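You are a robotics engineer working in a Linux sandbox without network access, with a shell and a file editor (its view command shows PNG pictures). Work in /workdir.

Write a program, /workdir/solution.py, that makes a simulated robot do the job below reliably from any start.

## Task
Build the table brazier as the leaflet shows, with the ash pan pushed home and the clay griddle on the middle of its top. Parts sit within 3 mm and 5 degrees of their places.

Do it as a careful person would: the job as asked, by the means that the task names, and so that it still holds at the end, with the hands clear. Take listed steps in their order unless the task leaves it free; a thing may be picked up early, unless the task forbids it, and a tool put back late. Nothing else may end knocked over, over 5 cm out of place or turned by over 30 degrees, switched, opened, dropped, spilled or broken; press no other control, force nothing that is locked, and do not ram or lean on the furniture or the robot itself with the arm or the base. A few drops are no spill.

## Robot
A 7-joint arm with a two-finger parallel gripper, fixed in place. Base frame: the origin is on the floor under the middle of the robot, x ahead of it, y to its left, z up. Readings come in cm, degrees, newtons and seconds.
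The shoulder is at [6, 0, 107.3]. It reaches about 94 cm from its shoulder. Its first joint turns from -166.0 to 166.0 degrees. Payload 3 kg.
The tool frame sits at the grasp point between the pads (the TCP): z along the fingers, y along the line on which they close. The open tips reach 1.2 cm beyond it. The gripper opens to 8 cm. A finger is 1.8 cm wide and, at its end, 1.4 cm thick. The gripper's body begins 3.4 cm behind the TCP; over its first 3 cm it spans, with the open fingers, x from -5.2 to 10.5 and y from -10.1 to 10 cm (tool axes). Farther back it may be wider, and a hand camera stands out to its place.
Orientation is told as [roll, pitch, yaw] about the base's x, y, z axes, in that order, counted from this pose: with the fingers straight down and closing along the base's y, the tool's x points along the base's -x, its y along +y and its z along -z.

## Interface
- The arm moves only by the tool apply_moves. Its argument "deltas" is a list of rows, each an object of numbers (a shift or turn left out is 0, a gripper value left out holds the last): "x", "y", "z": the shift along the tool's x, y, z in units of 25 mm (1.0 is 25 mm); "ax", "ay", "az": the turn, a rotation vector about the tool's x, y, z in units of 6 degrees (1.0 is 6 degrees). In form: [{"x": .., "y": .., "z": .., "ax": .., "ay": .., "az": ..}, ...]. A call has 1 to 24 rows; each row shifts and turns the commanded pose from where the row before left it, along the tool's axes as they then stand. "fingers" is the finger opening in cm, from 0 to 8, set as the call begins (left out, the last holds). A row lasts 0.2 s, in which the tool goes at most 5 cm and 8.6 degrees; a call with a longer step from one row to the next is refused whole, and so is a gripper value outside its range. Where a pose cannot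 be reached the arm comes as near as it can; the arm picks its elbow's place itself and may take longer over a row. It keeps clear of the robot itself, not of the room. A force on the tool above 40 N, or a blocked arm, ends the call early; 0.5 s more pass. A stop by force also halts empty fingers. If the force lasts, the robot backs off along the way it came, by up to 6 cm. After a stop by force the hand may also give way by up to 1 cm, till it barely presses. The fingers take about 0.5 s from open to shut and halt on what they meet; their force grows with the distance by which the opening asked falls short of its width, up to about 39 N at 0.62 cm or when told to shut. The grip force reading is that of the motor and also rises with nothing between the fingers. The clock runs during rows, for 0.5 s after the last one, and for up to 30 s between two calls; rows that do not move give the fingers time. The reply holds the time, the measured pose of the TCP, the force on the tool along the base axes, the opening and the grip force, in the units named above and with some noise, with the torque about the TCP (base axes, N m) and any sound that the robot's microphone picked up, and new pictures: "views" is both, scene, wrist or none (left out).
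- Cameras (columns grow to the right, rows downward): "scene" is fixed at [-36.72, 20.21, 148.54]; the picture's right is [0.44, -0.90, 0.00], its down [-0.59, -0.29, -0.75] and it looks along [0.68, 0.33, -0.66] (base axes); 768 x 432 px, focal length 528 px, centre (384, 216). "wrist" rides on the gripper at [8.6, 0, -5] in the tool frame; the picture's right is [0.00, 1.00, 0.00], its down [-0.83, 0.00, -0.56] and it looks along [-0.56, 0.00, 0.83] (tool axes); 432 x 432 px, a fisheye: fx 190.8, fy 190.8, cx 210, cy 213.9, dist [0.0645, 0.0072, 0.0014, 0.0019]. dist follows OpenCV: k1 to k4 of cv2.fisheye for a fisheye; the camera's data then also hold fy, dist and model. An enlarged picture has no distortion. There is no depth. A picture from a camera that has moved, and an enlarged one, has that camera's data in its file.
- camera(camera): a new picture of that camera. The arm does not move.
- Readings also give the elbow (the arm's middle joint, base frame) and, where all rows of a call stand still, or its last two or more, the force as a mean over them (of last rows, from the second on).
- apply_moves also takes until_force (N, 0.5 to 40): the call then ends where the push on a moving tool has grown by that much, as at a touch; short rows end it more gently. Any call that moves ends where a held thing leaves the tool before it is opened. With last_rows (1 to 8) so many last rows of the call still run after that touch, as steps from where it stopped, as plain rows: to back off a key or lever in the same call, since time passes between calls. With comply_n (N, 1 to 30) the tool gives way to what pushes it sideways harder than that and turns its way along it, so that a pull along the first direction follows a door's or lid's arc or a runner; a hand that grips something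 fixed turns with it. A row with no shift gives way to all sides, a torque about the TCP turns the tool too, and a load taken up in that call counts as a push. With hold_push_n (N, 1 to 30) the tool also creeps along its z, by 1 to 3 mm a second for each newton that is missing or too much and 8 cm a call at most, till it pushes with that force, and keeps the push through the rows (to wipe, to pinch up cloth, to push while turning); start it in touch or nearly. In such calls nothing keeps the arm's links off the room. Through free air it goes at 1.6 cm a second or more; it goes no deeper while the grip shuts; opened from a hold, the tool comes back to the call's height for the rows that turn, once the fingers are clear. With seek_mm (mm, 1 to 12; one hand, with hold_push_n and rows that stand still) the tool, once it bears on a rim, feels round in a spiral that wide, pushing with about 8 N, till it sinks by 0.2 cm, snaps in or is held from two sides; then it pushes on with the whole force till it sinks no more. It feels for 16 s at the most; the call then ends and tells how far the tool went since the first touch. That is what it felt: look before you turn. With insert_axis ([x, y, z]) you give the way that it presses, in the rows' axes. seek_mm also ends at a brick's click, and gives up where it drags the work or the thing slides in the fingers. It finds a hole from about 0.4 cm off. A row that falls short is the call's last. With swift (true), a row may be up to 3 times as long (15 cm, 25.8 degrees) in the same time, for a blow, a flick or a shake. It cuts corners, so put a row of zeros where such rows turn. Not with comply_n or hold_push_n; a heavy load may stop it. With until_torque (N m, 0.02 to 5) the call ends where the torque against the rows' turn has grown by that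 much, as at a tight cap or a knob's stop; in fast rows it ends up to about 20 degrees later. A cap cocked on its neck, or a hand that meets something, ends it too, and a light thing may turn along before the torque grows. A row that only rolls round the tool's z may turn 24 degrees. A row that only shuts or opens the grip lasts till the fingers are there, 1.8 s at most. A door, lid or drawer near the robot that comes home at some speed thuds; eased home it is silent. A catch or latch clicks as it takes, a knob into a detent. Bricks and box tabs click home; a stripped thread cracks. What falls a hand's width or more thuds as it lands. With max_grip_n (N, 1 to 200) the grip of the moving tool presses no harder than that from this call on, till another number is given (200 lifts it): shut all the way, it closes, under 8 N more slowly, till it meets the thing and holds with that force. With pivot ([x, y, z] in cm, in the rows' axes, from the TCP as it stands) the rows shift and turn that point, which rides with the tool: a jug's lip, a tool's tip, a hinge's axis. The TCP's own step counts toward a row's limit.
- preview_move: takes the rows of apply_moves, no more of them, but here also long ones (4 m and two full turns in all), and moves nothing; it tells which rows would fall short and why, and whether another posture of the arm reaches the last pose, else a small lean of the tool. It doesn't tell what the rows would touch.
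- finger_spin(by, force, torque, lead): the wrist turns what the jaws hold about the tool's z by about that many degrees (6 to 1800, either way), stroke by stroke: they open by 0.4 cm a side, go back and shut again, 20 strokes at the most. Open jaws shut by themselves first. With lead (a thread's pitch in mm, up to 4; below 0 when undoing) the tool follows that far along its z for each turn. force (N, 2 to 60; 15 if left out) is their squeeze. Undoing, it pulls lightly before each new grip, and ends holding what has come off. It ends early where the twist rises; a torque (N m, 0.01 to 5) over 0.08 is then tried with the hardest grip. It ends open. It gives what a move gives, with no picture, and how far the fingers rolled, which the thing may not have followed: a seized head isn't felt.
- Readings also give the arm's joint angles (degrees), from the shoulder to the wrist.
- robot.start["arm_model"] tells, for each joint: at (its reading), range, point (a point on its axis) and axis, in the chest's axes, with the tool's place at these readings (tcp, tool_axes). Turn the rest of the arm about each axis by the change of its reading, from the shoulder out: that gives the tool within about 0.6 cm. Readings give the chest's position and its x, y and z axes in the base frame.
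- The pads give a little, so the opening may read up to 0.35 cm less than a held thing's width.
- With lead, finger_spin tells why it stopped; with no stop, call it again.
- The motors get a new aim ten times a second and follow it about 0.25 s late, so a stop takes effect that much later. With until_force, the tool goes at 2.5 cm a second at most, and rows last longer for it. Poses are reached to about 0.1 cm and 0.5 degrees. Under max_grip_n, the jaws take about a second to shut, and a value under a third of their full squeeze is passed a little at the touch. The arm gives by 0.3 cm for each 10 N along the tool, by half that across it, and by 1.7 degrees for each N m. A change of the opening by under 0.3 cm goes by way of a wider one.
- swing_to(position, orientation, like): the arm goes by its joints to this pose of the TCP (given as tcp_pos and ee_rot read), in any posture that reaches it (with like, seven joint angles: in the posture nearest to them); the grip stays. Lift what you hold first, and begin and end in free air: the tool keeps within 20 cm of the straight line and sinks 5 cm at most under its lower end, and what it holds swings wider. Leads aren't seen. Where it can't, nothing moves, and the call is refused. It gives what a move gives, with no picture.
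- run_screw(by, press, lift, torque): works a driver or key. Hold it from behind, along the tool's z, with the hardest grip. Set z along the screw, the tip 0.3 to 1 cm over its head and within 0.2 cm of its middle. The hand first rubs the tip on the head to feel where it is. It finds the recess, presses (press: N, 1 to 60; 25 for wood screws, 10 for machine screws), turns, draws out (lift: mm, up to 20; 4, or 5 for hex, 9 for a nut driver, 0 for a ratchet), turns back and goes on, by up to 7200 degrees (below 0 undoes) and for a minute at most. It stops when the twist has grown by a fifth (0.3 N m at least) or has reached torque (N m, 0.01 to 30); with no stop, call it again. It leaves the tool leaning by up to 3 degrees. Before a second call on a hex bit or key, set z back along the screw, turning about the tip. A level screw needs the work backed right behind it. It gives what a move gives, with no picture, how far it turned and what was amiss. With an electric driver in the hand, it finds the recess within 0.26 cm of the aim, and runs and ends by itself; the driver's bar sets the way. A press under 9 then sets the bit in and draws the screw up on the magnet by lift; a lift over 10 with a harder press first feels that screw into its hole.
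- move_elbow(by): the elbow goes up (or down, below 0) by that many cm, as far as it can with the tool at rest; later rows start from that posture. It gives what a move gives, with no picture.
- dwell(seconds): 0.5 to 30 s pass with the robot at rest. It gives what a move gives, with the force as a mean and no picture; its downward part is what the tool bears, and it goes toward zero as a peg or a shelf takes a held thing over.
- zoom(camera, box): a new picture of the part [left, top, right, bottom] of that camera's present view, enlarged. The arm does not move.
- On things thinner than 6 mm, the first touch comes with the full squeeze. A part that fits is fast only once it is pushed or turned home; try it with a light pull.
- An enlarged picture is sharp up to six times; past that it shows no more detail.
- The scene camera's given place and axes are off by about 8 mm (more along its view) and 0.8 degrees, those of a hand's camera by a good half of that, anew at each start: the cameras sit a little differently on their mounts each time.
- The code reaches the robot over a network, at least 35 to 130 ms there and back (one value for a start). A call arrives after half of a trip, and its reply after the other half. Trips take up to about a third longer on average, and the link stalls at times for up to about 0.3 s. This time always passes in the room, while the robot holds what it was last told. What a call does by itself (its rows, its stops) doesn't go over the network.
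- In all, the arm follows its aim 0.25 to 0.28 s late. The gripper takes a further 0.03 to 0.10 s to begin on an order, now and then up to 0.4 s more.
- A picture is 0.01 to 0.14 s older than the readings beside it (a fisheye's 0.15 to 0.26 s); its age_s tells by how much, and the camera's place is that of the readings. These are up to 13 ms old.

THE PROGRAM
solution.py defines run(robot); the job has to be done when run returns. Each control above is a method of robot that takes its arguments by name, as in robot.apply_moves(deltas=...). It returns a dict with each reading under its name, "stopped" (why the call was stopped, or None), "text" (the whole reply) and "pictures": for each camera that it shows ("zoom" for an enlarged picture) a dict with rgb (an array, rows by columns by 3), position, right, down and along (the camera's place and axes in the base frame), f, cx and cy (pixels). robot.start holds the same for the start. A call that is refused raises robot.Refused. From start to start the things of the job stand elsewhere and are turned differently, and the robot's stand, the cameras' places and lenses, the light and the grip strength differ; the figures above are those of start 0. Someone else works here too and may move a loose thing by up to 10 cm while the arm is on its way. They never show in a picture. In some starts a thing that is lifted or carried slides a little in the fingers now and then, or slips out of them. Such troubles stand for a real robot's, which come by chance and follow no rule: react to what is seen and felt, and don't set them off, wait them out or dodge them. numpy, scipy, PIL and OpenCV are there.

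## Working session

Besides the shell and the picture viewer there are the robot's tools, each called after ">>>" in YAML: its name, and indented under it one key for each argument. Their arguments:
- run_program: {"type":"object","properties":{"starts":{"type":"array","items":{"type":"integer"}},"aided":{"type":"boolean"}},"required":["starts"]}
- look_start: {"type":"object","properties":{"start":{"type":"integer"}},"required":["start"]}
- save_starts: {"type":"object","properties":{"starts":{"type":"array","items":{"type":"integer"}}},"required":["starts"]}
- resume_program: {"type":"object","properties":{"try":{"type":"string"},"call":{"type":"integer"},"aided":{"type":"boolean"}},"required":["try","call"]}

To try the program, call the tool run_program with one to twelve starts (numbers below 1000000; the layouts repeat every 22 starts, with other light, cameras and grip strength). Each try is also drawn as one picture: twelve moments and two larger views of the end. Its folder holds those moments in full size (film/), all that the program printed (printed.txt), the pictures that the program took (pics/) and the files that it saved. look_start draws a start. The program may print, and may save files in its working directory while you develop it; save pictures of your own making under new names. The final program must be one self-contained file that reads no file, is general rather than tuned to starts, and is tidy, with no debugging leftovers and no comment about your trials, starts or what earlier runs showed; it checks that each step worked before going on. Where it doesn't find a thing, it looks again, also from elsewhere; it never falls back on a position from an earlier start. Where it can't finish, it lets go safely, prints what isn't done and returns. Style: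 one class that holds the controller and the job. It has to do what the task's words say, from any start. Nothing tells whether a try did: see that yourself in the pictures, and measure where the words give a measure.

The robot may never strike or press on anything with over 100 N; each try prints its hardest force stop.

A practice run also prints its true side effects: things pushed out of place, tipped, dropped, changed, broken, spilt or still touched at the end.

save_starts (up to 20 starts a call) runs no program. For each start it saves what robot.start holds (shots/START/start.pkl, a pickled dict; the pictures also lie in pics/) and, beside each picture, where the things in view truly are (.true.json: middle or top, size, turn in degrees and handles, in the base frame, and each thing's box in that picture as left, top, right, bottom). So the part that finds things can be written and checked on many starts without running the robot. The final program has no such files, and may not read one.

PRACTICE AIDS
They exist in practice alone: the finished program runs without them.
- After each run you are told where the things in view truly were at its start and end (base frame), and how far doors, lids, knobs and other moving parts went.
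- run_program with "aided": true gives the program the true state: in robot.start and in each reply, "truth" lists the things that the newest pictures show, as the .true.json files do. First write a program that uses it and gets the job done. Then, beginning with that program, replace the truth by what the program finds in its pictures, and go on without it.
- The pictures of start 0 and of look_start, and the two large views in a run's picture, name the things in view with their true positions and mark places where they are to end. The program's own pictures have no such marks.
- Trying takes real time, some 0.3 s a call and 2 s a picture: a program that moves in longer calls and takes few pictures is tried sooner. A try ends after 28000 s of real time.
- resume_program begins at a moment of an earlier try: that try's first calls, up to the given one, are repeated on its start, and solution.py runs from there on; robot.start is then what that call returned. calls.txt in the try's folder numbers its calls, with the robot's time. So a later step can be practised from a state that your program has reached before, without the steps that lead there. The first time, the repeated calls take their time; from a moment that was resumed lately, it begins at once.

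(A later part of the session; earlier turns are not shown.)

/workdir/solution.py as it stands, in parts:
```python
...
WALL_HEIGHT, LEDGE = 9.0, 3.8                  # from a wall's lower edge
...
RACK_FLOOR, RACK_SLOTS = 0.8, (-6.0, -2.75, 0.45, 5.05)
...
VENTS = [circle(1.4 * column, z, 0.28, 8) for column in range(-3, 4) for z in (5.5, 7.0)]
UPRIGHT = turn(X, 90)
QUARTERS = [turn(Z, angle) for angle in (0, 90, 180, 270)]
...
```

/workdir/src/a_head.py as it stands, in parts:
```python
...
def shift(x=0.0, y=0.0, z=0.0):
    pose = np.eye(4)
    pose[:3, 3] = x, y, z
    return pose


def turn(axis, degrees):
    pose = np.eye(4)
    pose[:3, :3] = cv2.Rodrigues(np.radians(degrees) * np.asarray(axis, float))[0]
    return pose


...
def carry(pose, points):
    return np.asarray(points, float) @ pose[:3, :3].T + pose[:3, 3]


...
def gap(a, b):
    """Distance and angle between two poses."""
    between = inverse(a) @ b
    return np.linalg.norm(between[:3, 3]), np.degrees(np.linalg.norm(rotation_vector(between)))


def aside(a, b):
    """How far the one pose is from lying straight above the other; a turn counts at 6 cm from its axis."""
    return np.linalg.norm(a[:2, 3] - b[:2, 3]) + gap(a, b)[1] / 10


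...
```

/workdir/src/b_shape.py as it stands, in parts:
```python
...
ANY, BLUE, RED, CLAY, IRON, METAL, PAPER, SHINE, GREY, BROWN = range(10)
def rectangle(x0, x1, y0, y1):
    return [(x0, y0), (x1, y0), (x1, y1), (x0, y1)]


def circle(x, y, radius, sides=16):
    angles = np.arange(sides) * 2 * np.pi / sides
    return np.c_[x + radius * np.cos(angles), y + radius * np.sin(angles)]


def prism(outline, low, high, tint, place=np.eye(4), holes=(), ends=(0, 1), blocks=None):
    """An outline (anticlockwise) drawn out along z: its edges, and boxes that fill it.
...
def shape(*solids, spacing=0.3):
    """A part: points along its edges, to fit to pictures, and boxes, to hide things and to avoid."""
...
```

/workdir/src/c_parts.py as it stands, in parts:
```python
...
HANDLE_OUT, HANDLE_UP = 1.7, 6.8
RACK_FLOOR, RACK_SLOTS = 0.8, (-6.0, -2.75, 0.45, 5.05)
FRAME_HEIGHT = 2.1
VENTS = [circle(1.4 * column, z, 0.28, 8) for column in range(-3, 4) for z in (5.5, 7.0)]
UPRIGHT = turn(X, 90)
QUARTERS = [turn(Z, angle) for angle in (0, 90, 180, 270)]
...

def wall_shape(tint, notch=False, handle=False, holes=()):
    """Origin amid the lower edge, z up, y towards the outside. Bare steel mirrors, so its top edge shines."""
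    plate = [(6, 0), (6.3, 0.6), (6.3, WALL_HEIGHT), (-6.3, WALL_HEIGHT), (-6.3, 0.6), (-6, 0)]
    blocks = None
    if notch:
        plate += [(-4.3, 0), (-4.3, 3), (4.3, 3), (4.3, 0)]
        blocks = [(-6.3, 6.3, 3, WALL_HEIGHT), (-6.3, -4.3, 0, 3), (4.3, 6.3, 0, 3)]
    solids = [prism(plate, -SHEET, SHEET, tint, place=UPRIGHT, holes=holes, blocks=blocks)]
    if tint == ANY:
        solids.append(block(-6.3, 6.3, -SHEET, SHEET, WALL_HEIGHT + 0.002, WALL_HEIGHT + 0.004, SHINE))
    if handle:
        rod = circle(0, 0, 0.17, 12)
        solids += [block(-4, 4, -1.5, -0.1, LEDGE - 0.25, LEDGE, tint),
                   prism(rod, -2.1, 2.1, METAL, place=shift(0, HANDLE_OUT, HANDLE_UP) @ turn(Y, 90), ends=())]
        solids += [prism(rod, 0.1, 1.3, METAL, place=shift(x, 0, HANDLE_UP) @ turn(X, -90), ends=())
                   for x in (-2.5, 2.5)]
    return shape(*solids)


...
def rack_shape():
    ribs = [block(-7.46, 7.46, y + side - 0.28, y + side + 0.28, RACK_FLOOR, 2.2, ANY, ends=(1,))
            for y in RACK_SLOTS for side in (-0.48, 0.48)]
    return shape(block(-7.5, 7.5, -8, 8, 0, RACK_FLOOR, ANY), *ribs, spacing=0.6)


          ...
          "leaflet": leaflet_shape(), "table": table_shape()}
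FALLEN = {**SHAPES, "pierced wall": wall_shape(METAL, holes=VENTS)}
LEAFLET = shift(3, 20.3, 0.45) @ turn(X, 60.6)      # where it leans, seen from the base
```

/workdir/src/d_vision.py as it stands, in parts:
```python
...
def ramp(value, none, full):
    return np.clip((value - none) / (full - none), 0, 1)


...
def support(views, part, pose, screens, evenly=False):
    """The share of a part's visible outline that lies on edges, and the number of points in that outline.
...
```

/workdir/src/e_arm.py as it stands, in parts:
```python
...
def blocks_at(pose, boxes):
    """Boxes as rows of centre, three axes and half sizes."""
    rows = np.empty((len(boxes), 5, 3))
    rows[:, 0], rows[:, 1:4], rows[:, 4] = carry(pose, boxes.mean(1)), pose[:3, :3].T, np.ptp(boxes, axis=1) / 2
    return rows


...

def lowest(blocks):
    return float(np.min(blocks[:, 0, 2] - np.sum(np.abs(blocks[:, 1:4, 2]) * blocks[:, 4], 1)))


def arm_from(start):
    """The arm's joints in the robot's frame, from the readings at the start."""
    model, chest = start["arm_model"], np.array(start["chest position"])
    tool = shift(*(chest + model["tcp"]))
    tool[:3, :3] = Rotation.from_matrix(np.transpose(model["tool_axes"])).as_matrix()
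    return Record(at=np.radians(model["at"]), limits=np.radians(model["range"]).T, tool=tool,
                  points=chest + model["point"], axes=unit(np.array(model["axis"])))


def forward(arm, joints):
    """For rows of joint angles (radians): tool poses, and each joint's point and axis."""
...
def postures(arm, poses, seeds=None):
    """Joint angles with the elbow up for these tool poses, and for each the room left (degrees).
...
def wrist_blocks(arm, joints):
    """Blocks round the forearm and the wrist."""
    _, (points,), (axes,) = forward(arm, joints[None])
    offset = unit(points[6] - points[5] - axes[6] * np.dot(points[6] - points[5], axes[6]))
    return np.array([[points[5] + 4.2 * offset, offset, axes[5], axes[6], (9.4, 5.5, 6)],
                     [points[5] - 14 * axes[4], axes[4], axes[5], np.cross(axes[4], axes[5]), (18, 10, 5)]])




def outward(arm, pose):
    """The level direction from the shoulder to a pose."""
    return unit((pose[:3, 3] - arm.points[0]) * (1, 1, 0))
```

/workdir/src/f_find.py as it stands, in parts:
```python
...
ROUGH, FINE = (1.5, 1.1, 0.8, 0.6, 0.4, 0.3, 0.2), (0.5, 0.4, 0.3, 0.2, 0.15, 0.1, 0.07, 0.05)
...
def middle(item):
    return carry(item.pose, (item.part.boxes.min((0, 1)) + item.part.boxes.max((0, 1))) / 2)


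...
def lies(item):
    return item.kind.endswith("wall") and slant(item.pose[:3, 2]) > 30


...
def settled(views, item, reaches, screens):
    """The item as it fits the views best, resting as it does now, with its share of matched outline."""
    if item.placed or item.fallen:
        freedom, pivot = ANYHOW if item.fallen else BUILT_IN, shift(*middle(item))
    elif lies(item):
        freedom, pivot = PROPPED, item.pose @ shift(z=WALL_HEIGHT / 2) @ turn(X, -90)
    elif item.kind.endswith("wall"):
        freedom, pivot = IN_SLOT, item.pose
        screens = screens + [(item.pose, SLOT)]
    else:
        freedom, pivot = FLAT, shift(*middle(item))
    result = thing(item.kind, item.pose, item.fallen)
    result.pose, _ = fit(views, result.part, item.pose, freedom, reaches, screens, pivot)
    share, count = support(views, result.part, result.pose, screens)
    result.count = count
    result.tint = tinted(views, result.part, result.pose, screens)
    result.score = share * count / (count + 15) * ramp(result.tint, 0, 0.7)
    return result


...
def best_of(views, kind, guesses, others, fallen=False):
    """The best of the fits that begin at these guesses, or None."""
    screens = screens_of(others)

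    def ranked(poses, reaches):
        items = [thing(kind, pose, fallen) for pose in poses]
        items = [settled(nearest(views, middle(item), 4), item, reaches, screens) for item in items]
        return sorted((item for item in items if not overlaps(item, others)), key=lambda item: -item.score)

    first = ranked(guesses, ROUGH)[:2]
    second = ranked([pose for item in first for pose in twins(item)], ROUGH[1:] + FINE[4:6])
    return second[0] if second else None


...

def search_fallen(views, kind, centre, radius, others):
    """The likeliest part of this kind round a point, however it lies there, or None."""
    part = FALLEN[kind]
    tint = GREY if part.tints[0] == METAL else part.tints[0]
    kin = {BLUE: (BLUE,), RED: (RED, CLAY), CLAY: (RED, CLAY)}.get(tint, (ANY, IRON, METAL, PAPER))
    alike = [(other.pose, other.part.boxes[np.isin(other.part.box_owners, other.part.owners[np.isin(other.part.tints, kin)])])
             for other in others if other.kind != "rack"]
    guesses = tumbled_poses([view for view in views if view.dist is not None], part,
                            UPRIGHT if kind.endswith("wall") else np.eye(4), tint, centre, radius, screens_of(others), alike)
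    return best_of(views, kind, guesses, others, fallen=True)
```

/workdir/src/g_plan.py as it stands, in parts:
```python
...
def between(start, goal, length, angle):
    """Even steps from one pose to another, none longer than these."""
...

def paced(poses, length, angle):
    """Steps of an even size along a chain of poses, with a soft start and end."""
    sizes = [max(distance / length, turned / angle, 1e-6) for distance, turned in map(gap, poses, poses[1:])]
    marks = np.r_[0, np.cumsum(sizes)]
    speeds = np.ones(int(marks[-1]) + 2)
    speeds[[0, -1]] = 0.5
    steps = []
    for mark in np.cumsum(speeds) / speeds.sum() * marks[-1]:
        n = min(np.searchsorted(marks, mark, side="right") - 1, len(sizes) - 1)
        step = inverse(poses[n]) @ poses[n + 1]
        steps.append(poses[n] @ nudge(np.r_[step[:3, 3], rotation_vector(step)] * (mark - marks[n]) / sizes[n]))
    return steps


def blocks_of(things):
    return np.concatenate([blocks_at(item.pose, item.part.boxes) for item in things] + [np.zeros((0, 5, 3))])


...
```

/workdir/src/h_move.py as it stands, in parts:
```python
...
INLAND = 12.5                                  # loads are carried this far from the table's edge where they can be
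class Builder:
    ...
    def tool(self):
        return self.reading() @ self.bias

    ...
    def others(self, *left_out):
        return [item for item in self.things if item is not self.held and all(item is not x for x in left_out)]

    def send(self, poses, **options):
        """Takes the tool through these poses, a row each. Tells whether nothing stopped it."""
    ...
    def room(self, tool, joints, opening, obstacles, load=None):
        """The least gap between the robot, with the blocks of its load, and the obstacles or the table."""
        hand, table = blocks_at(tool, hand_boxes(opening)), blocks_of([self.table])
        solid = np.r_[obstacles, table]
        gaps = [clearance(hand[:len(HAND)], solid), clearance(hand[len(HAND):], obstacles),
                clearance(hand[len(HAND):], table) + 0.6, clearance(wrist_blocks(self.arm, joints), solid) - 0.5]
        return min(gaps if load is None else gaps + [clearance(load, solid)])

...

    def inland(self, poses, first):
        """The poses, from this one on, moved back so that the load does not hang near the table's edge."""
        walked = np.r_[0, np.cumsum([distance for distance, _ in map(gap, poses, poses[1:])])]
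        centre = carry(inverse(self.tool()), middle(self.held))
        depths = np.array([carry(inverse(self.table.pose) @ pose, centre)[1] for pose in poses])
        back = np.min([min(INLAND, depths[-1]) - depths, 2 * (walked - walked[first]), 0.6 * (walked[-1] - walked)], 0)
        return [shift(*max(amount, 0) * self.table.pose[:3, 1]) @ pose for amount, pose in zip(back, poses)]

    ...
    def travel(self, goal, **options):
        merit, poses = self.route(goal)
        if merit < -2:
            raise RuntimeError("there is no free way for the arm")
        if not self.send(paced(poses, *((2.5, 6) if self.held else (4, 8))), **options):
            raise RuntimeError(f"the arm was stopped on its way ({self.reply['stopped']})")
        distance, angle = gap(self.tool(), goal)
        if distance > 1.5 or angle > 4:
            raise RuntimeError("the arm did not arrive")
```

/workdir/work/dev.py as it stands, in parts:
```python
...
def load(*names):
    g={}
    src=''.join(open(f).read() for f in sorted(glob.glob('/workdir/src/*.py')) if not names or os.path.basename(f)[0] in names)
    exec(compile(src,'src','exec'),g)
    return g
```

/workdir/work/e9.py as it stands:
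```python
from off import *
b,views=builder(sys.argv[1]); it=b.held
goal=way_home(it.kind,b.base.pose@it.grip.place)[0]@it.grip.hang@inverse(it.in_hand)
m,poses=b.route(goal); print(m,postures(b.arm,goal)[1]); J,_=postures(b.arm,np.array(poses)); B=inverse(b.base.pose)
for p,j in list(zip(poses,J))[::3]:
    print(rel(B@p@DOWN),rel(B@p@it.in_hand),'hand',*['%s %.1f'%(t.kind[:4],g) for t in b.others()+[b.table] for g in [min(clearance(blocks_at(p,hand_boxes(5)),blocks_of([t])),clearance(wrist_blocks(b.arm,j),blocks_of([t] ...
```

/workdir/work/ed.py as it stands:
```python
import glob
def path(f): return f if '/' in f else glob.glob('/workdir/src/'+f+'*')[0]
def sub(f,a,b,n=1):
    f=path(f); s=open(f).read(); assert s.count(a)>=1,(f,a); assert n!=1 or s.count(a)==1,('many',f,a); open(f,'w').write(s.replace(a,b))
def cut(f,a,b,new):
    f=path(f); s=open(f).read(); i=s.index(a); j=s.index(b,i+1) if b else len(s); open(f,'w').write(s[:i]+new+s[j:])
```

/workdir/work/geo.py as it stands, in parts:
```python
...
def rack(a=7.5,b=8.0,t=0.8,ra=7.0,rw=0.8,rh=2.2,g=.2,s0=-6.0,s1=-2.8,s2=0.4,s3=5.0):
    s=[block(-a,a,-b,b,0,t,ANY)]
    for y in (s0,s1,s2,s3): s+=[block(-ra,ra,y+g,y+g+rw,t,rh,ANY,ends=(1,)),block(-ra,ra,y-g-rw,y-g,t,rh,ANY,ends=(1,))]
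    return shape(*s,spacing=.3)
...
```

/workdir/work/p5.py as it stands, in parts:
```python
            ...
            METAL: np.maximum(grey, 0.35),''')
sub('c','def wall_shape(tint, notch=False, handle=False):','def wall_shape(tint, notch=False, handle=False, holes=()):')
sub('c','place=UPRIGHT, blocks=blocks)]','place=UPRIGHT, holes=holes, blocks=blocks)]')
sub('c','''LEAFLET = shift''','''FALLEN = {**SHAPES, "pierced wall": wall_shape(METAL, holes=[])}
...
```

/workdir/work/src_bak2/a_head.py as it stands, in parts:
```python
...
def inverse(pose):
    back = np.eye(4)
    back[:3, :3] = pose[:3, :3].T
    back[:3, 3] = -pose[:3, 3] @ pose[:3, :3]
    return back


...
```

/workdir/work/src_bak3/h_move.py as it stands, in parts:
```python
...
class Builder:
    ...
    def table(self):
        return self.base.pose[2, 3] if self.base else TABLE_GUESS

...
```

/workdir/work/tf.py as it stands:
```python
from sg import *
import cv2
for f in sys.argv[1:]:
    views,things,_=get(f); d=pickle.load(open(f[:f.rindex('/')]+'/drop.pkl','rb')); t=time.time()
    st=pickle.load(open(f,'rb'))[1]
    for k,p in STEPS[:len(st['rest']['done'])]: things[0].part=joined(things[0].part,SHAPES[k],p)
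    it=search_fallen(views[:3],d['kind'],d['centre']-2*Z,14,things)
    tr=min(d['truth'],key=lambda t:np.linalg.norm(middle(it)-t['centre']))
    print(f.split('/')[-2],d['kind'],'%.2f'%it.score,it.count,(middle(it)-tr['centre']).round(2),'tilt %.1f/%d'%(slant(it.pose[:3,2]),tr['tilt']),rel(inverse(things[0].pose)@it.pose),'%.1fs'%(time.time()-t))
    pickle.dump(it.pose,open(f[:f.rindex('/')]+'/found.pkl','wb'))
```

```bash
cd /workdir/work; python3 - <<'E'
from ed import *
cut('h','    def inland(self','        distance, angle = gap(self.tool(), goal)','''    def load(self, tool):
        """The blocks of what the hand holds, as it sits there and as it may come to hang."""
        item = self.held
        return item and np.concatenate([blocks_at(tool @ seat, item.part.boxes)
                                        for seat in (item.in_hand, inverse(item.grip.carried))])

    def inland(self, poses, first):
        """The poses, from this one on, moved back so that the load does not hang near the table's edge."""
        walked, centre = lengths(poses), carry(inverse(self.tool()), middle(self.held))
        depths = np.array([carry(inverse(self.table.pose) @ pose, centre)[1] for pose in poses])
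        back = np.min([min(INLAND, depths[-1]) - depths, 2 * (walked - walked[first]), 0.6 * (walked[-1] - walked)], 0)
        return [shift(*max(amount, 0) * self.table.pose[:3, 1]) @ pose for amount, pose in zip(back, poses)]

    def ways(self, goal):
        """Ways to a goal (up, across by the joints, down), the lowest first: their poses and rough joint angles."""
        start = self.tool()
        outer = np.array([self.joints(), postures(self.arm, goal)[0][0]])
        low, high = sorted((start[2, 3], goal[2, 3]))
        rises = sorted(product((0, 1.5, 3, 6, 9, 13, 18, 24), (0, 5)), key=sum)
        for top, inward in [(low, 0)] + [(high + rise, inward) for rise, inward in rises]:
            ends, inner = [start, goal], outer.copy()
            for n, pose in enumerate(ends):
                lift = max(top - pose[2, 3], 0) * Z - inward * outward(self.arm, pose)
                raised = [shift(*share * lift) @ pose for share in (1, 0.75, 0.5, 0.25)]
                angles, slack = postures(self.arm, raised, outer[n])
                if lift.any() and slack.max() > 2:
                    ends[n], inner[n] = raised[np.argmax(slack > 2)], angles[np.argmax(slack > 2)]
            across = np.linspace(*inner, int(np.degrees(np.ptp(inner, axis=0).max()) / 4) + 3)[1:-1]
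            arc = [ends[0], *forward(self.arm, across)[0], ends[1]]
            slope = 1.5 * np.minimum(lengths(arc), lengths(arc[::-1])[::-1])
            arc = [shift(z=np.clip(top - pose[2, 3], 0, most)) @ pose for pose, most in zip(arc, slope)]
            up, down = [start] + between(start, ends[0], 2, 9), between(ends[1], goal, 3, 9)
            poses = up + arc[1:] + down
            joints = np.r_[np.linspace(outer[0], inner[0], len(up)), across, np.linspace(inner[1], outer[1], len(down) + 1)]
            for way in (self.inland(poses, 0), self.inland(poses, len(up) - 1), poses) if self.held else [poses]:
                yield way, joints

    def route(self, goal):
        """The first way to a goal that keeps clear, or else the least bad one, and its merit."""
        obstacles, best = blocks_of(self.others()), (-9, None)
        for poses, seeds in self.ways(goal):
            joints, slack = postures(self.arm, poses, seeds)
            gaps = [self.room(pose, angles, self.reply["grip_width"], obstacles, self.load(pose))
                    for pose, angles in zip(poses, joints)]
            wanted = [min(min(gaps[end], 0.6) + aside(pose, poses[end]) / 4 for end in (0, -1)) for pose in poses]
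            lacking = np.maximum(np.minimum(wanted, 2) - gaps, 0)
            merit = -lacking.max() - lacking.sum() / 30 - 0.7 * np.any(slack[3:] < 0)
            best = max(best, (merit, poses), key=lambda way: way[0])
            if merit > -0.25:
                break
        return best

    def travel(self, goal, **options):
        merit, poses = self.route(goal)
        if merit < -3:
            raise RuntimeError("there is no free way for the arm")
        if merit < -0.8:
            options["until_force"] = 5
        if not self.send(paced(poses, *((2.5, 6) if self.held else (4, 8))), **options):
            raise RuntimeError(f"the arm was stopped on its way ({self.reply['stopped']})")
''')
sub('g','def paced(poses','''def lengths(poses):
    """How far along a chain each of its poses lies."""
    return np.r_[0, np.cumsum([distance for distance, _ in map(gap, poses, poses[1:])])]


def paced(poses''')
cut('e','def lowest(','def arm_from','')
sub('e','''(18, 10, 5)]])



''','''(18, 10, 5)]])

''')
E
sed -i 's/^m,poses=b.route(goal); print(m,/t=time.time(); m,poses=b.route(goal); print(m,time.time()-t,/; s/\[::3\]/[::7]/' e9.py; python3 e9.py '../runs/034_start102/d018*.pkl'; for r in 100 101 104 107; do python3 e9.py "$(ls ../runs/034_start$r/*sight_ash*.pkl | head -1)" | head -1; done
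```

```text
-5.736152293896643e-17 0.7644369602203369 [35.92480205]
(5.52 15.53 8.62 | -0.1 17.3 -88.1) (5.74 10.23 4.04 | 66.6 0.3 -177.7) hand base 1.7 | load
(3.71 14.92 19.86 | -0.0 13.8 -91.5) (3.60 9.34 15.63 | 70.2 0.3 178.9) hand | load
(-1.31 11.98 20.59 | 5.8 4.0 -104.1) (-2.51 5.87 17.38 | 80.0 6.0 166.0) hand | load
(-4.37 8.46 20.59 | 17.4 2.3 -117.8) (-6.56 2.46 17.69 | 81.7 17.6 151.9) hand | load
(-5.88 5.11 20.59 | 29.1 10.8 -130.0) (-8.59 -0.27 17.01 | 71.9 28.8 134.5) hand | load
(-6.41 2.47 20.59 | 36.0 27.6 -138.8) (-8.83 -1.87 15.64 | 51.3 31.8 112.9) hand | load
(-6.61 0.76 20.59 | 34.2 48.9 -147.2) (-7.85 -1.94 14.24 | 29.8 22.1 95.8) hand | load
(-7.03 0.01 20.59 | 7.5 69.1 -173.0) (-6.70 -0.35 13.60 | 14.7 3.2 90.0) hand | load base 1.4
-0.0 2.011197566986084 [14.93297565]
-5.736152293896643e-17 1.695204496383667 [12.43065208]
-0.0 1.7216823101043701 [5.23243924]Traceback (most recent call last):
  File "/workdir/work/e9.py", line 3, in <module>
    goal=way_home(it.kind,b.base.pose@it.grip.place)[0]@it.grip.hang@inverse(it.in_hand)
                                      ^^^^^^^^^^^^^
AttributeError: 'types.SimpleNamespace' object has no attribute 'place'. Did you mean: 'play'?
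```

```bash
cd /workdir/work; rm -rf src_bak4; cp -r ../src src_bak4; python3 - <<'E'
from ed import *
sub('c','wall_shape(METAL, holes=VENTS)}','wall_shape(METAL)}\nVENTS = shape(prism(rectangle(0, 0.01, 7, 7.01), -SHEET, SHEET, ANY, place=UPRIGHT,\n                    holes=[circle(1.4 * column, z, 0.28, 8) for column in range(-3, 4) for z in (5.5, 7.0)]))')
cut('c','VENTS = [circle','UPRIGHT = ','')
sub('c','notch=False, handle=False, holes=()):','notch=False, handle=False):')
sub('c','place=UPRIGHT, holes=holes, blocks=blocks)]','place=UPRIGHT, blocks=blocks)]')
sub('c','RACK_FLOOR, RACK_SLOTS = 0.8, (','RACK_FLOOR, RACK_TOP, RACK_SLOTS = 0.8, 2.2, (')
sub('c','RACK_FLOOR, 2.2, ANY','RACK_FLOOR, RACK_TOP, ANY')
sub('f','''    result.score = share * count / (count + 15) * ramp(result.tint, 0, 0.7)
''','''    if item.fallen and item.kind == "pierced wall":       # it mirrors what is round it; its holes tell top from bottom
        share, result.tint = 0.7 * share + 0.3 * support(views, VENTS, result.pose, screens)[0], result.tint + 0.25
    result.score = share * count / (count + 15) * ramp(result.tint, 0, 0.7)
''')
sub('f','''def search_fallen(views''','''def leaning_poses(others):
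    """Poses in which a wall stands in the rack or leans on one that does."""
    poses = [rack.pose @ shift(0, slot, RACK_FLOOR) for rack in others if rack.kind == "rack" for slot in RACK_SLOTS]
    for wall in (other for other in others if other.kind.endswith("wall") and not lies(other)):
        for half, foot, away in product(QUARTERS[::2], (0, RACK_TOP - RACK_FLOOR), np.arange(1.5, 8.6, 1)):
            angle = min(np.arctan2(away, WALL_HEIGHT - foot), 1.5) if np.hypot(away, WALL_HEIGHT - foot) < WALL_HEIGHT \\
                else np.arcsin(away / WALL_HEIGHT)
            poses.append(wall.pose @ half @ shift(0, away + 2 * SHEET, foot) @ turn(X, np.degrees(angle)))
    return poses


def search_fallen(views''')
sub('f','''    return best_of(views, kind, guesses, others, fallen=True)''','''    return best_of(views, kind, guesses + leaning_poses(others) * kind.endswith("wall"), others, fallen=True)''')
sub('f','''    first = ranked(guesses, ROUGH)[:2]''','''    first = ranked(guesses, ROUGH)[:4 if fallen else 2]''')
E
python3 tf.py ../runs/032_start1/d*_drop.pkl ../runs/033*/d*_drop.pkl
```

```text
032_start1 pierced wall 0.81 338 [ 0.1  -0.05  0.05] tilt 48.2/48 (17.30 -6.13 2.12 | -48.2 -0.2 177.3) 8.8s
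033_start10 pierced wall 0.93 317 [-0.18 -0.04 -0.12] tilt 90.3/90 (15.55 -4.49 2.30 | 90.3 0.1 11.6) 8.1s
033_start11 pierced wall 0.81 320 [-0.01 -0.02  0.04] tilt 24.4/24 (18.63 -11.52 2.01 | -24.4 -0.1 -3.2) 8.0s
033_start12 pierced wall 0.80 327 [-0.07 -0.07  0.01] tilt 48.7/48 (18.31 -7.44 2.12 | 48.7 -0.5 3.4) 8.1s
033_start13 handle wall 0.83 484 [-0.    0.02  0.  ] tilt 1.1/2 (20.18 -8.18 0.85 | 1.1 0.0 -3.0) 6.9s
033_start15 handle wall 0.93 547 [-0.13 -0.04 -0.04] tilt 95.9/96 (26.41 9.12 1.85 | 95.9 0.2 14.7) 5.4s
033_start3 pierced wall 0.74 359 [-0.1   0.    0.21] tilt 24.4/24 (18.75 -8.44 2.21 | 24.4 -0.9 -4.1) 7.8s
033_start4 pierced wall 0.91 426 [-0.04  0.13 -0.05] tilt 109.7/109 (15.35 -1.95 3.05 | 109.7 0.0 179.9) 5.8s
033_start5 pierced wall 0.72 324 [-0.    0.04  0.21] tilt 3.0/3 (20.13 -10.78 1.04 | 3.0 0.6 1.4) 7.5s
033_start7 handle wall 0.96 555 [-0.03 -0.05  0.03] tilt 89.8/90 (19.29 -3.31 2.27 | 89.8 0.3 -2.7) 5.3s
033_start9 draught wall 0.94 489 [-0.01  0.03 -0.  ] tilt 89.5/90 (17.52 -3.40 2.30 | 89.5 0.0 3.5) 3.1s
```

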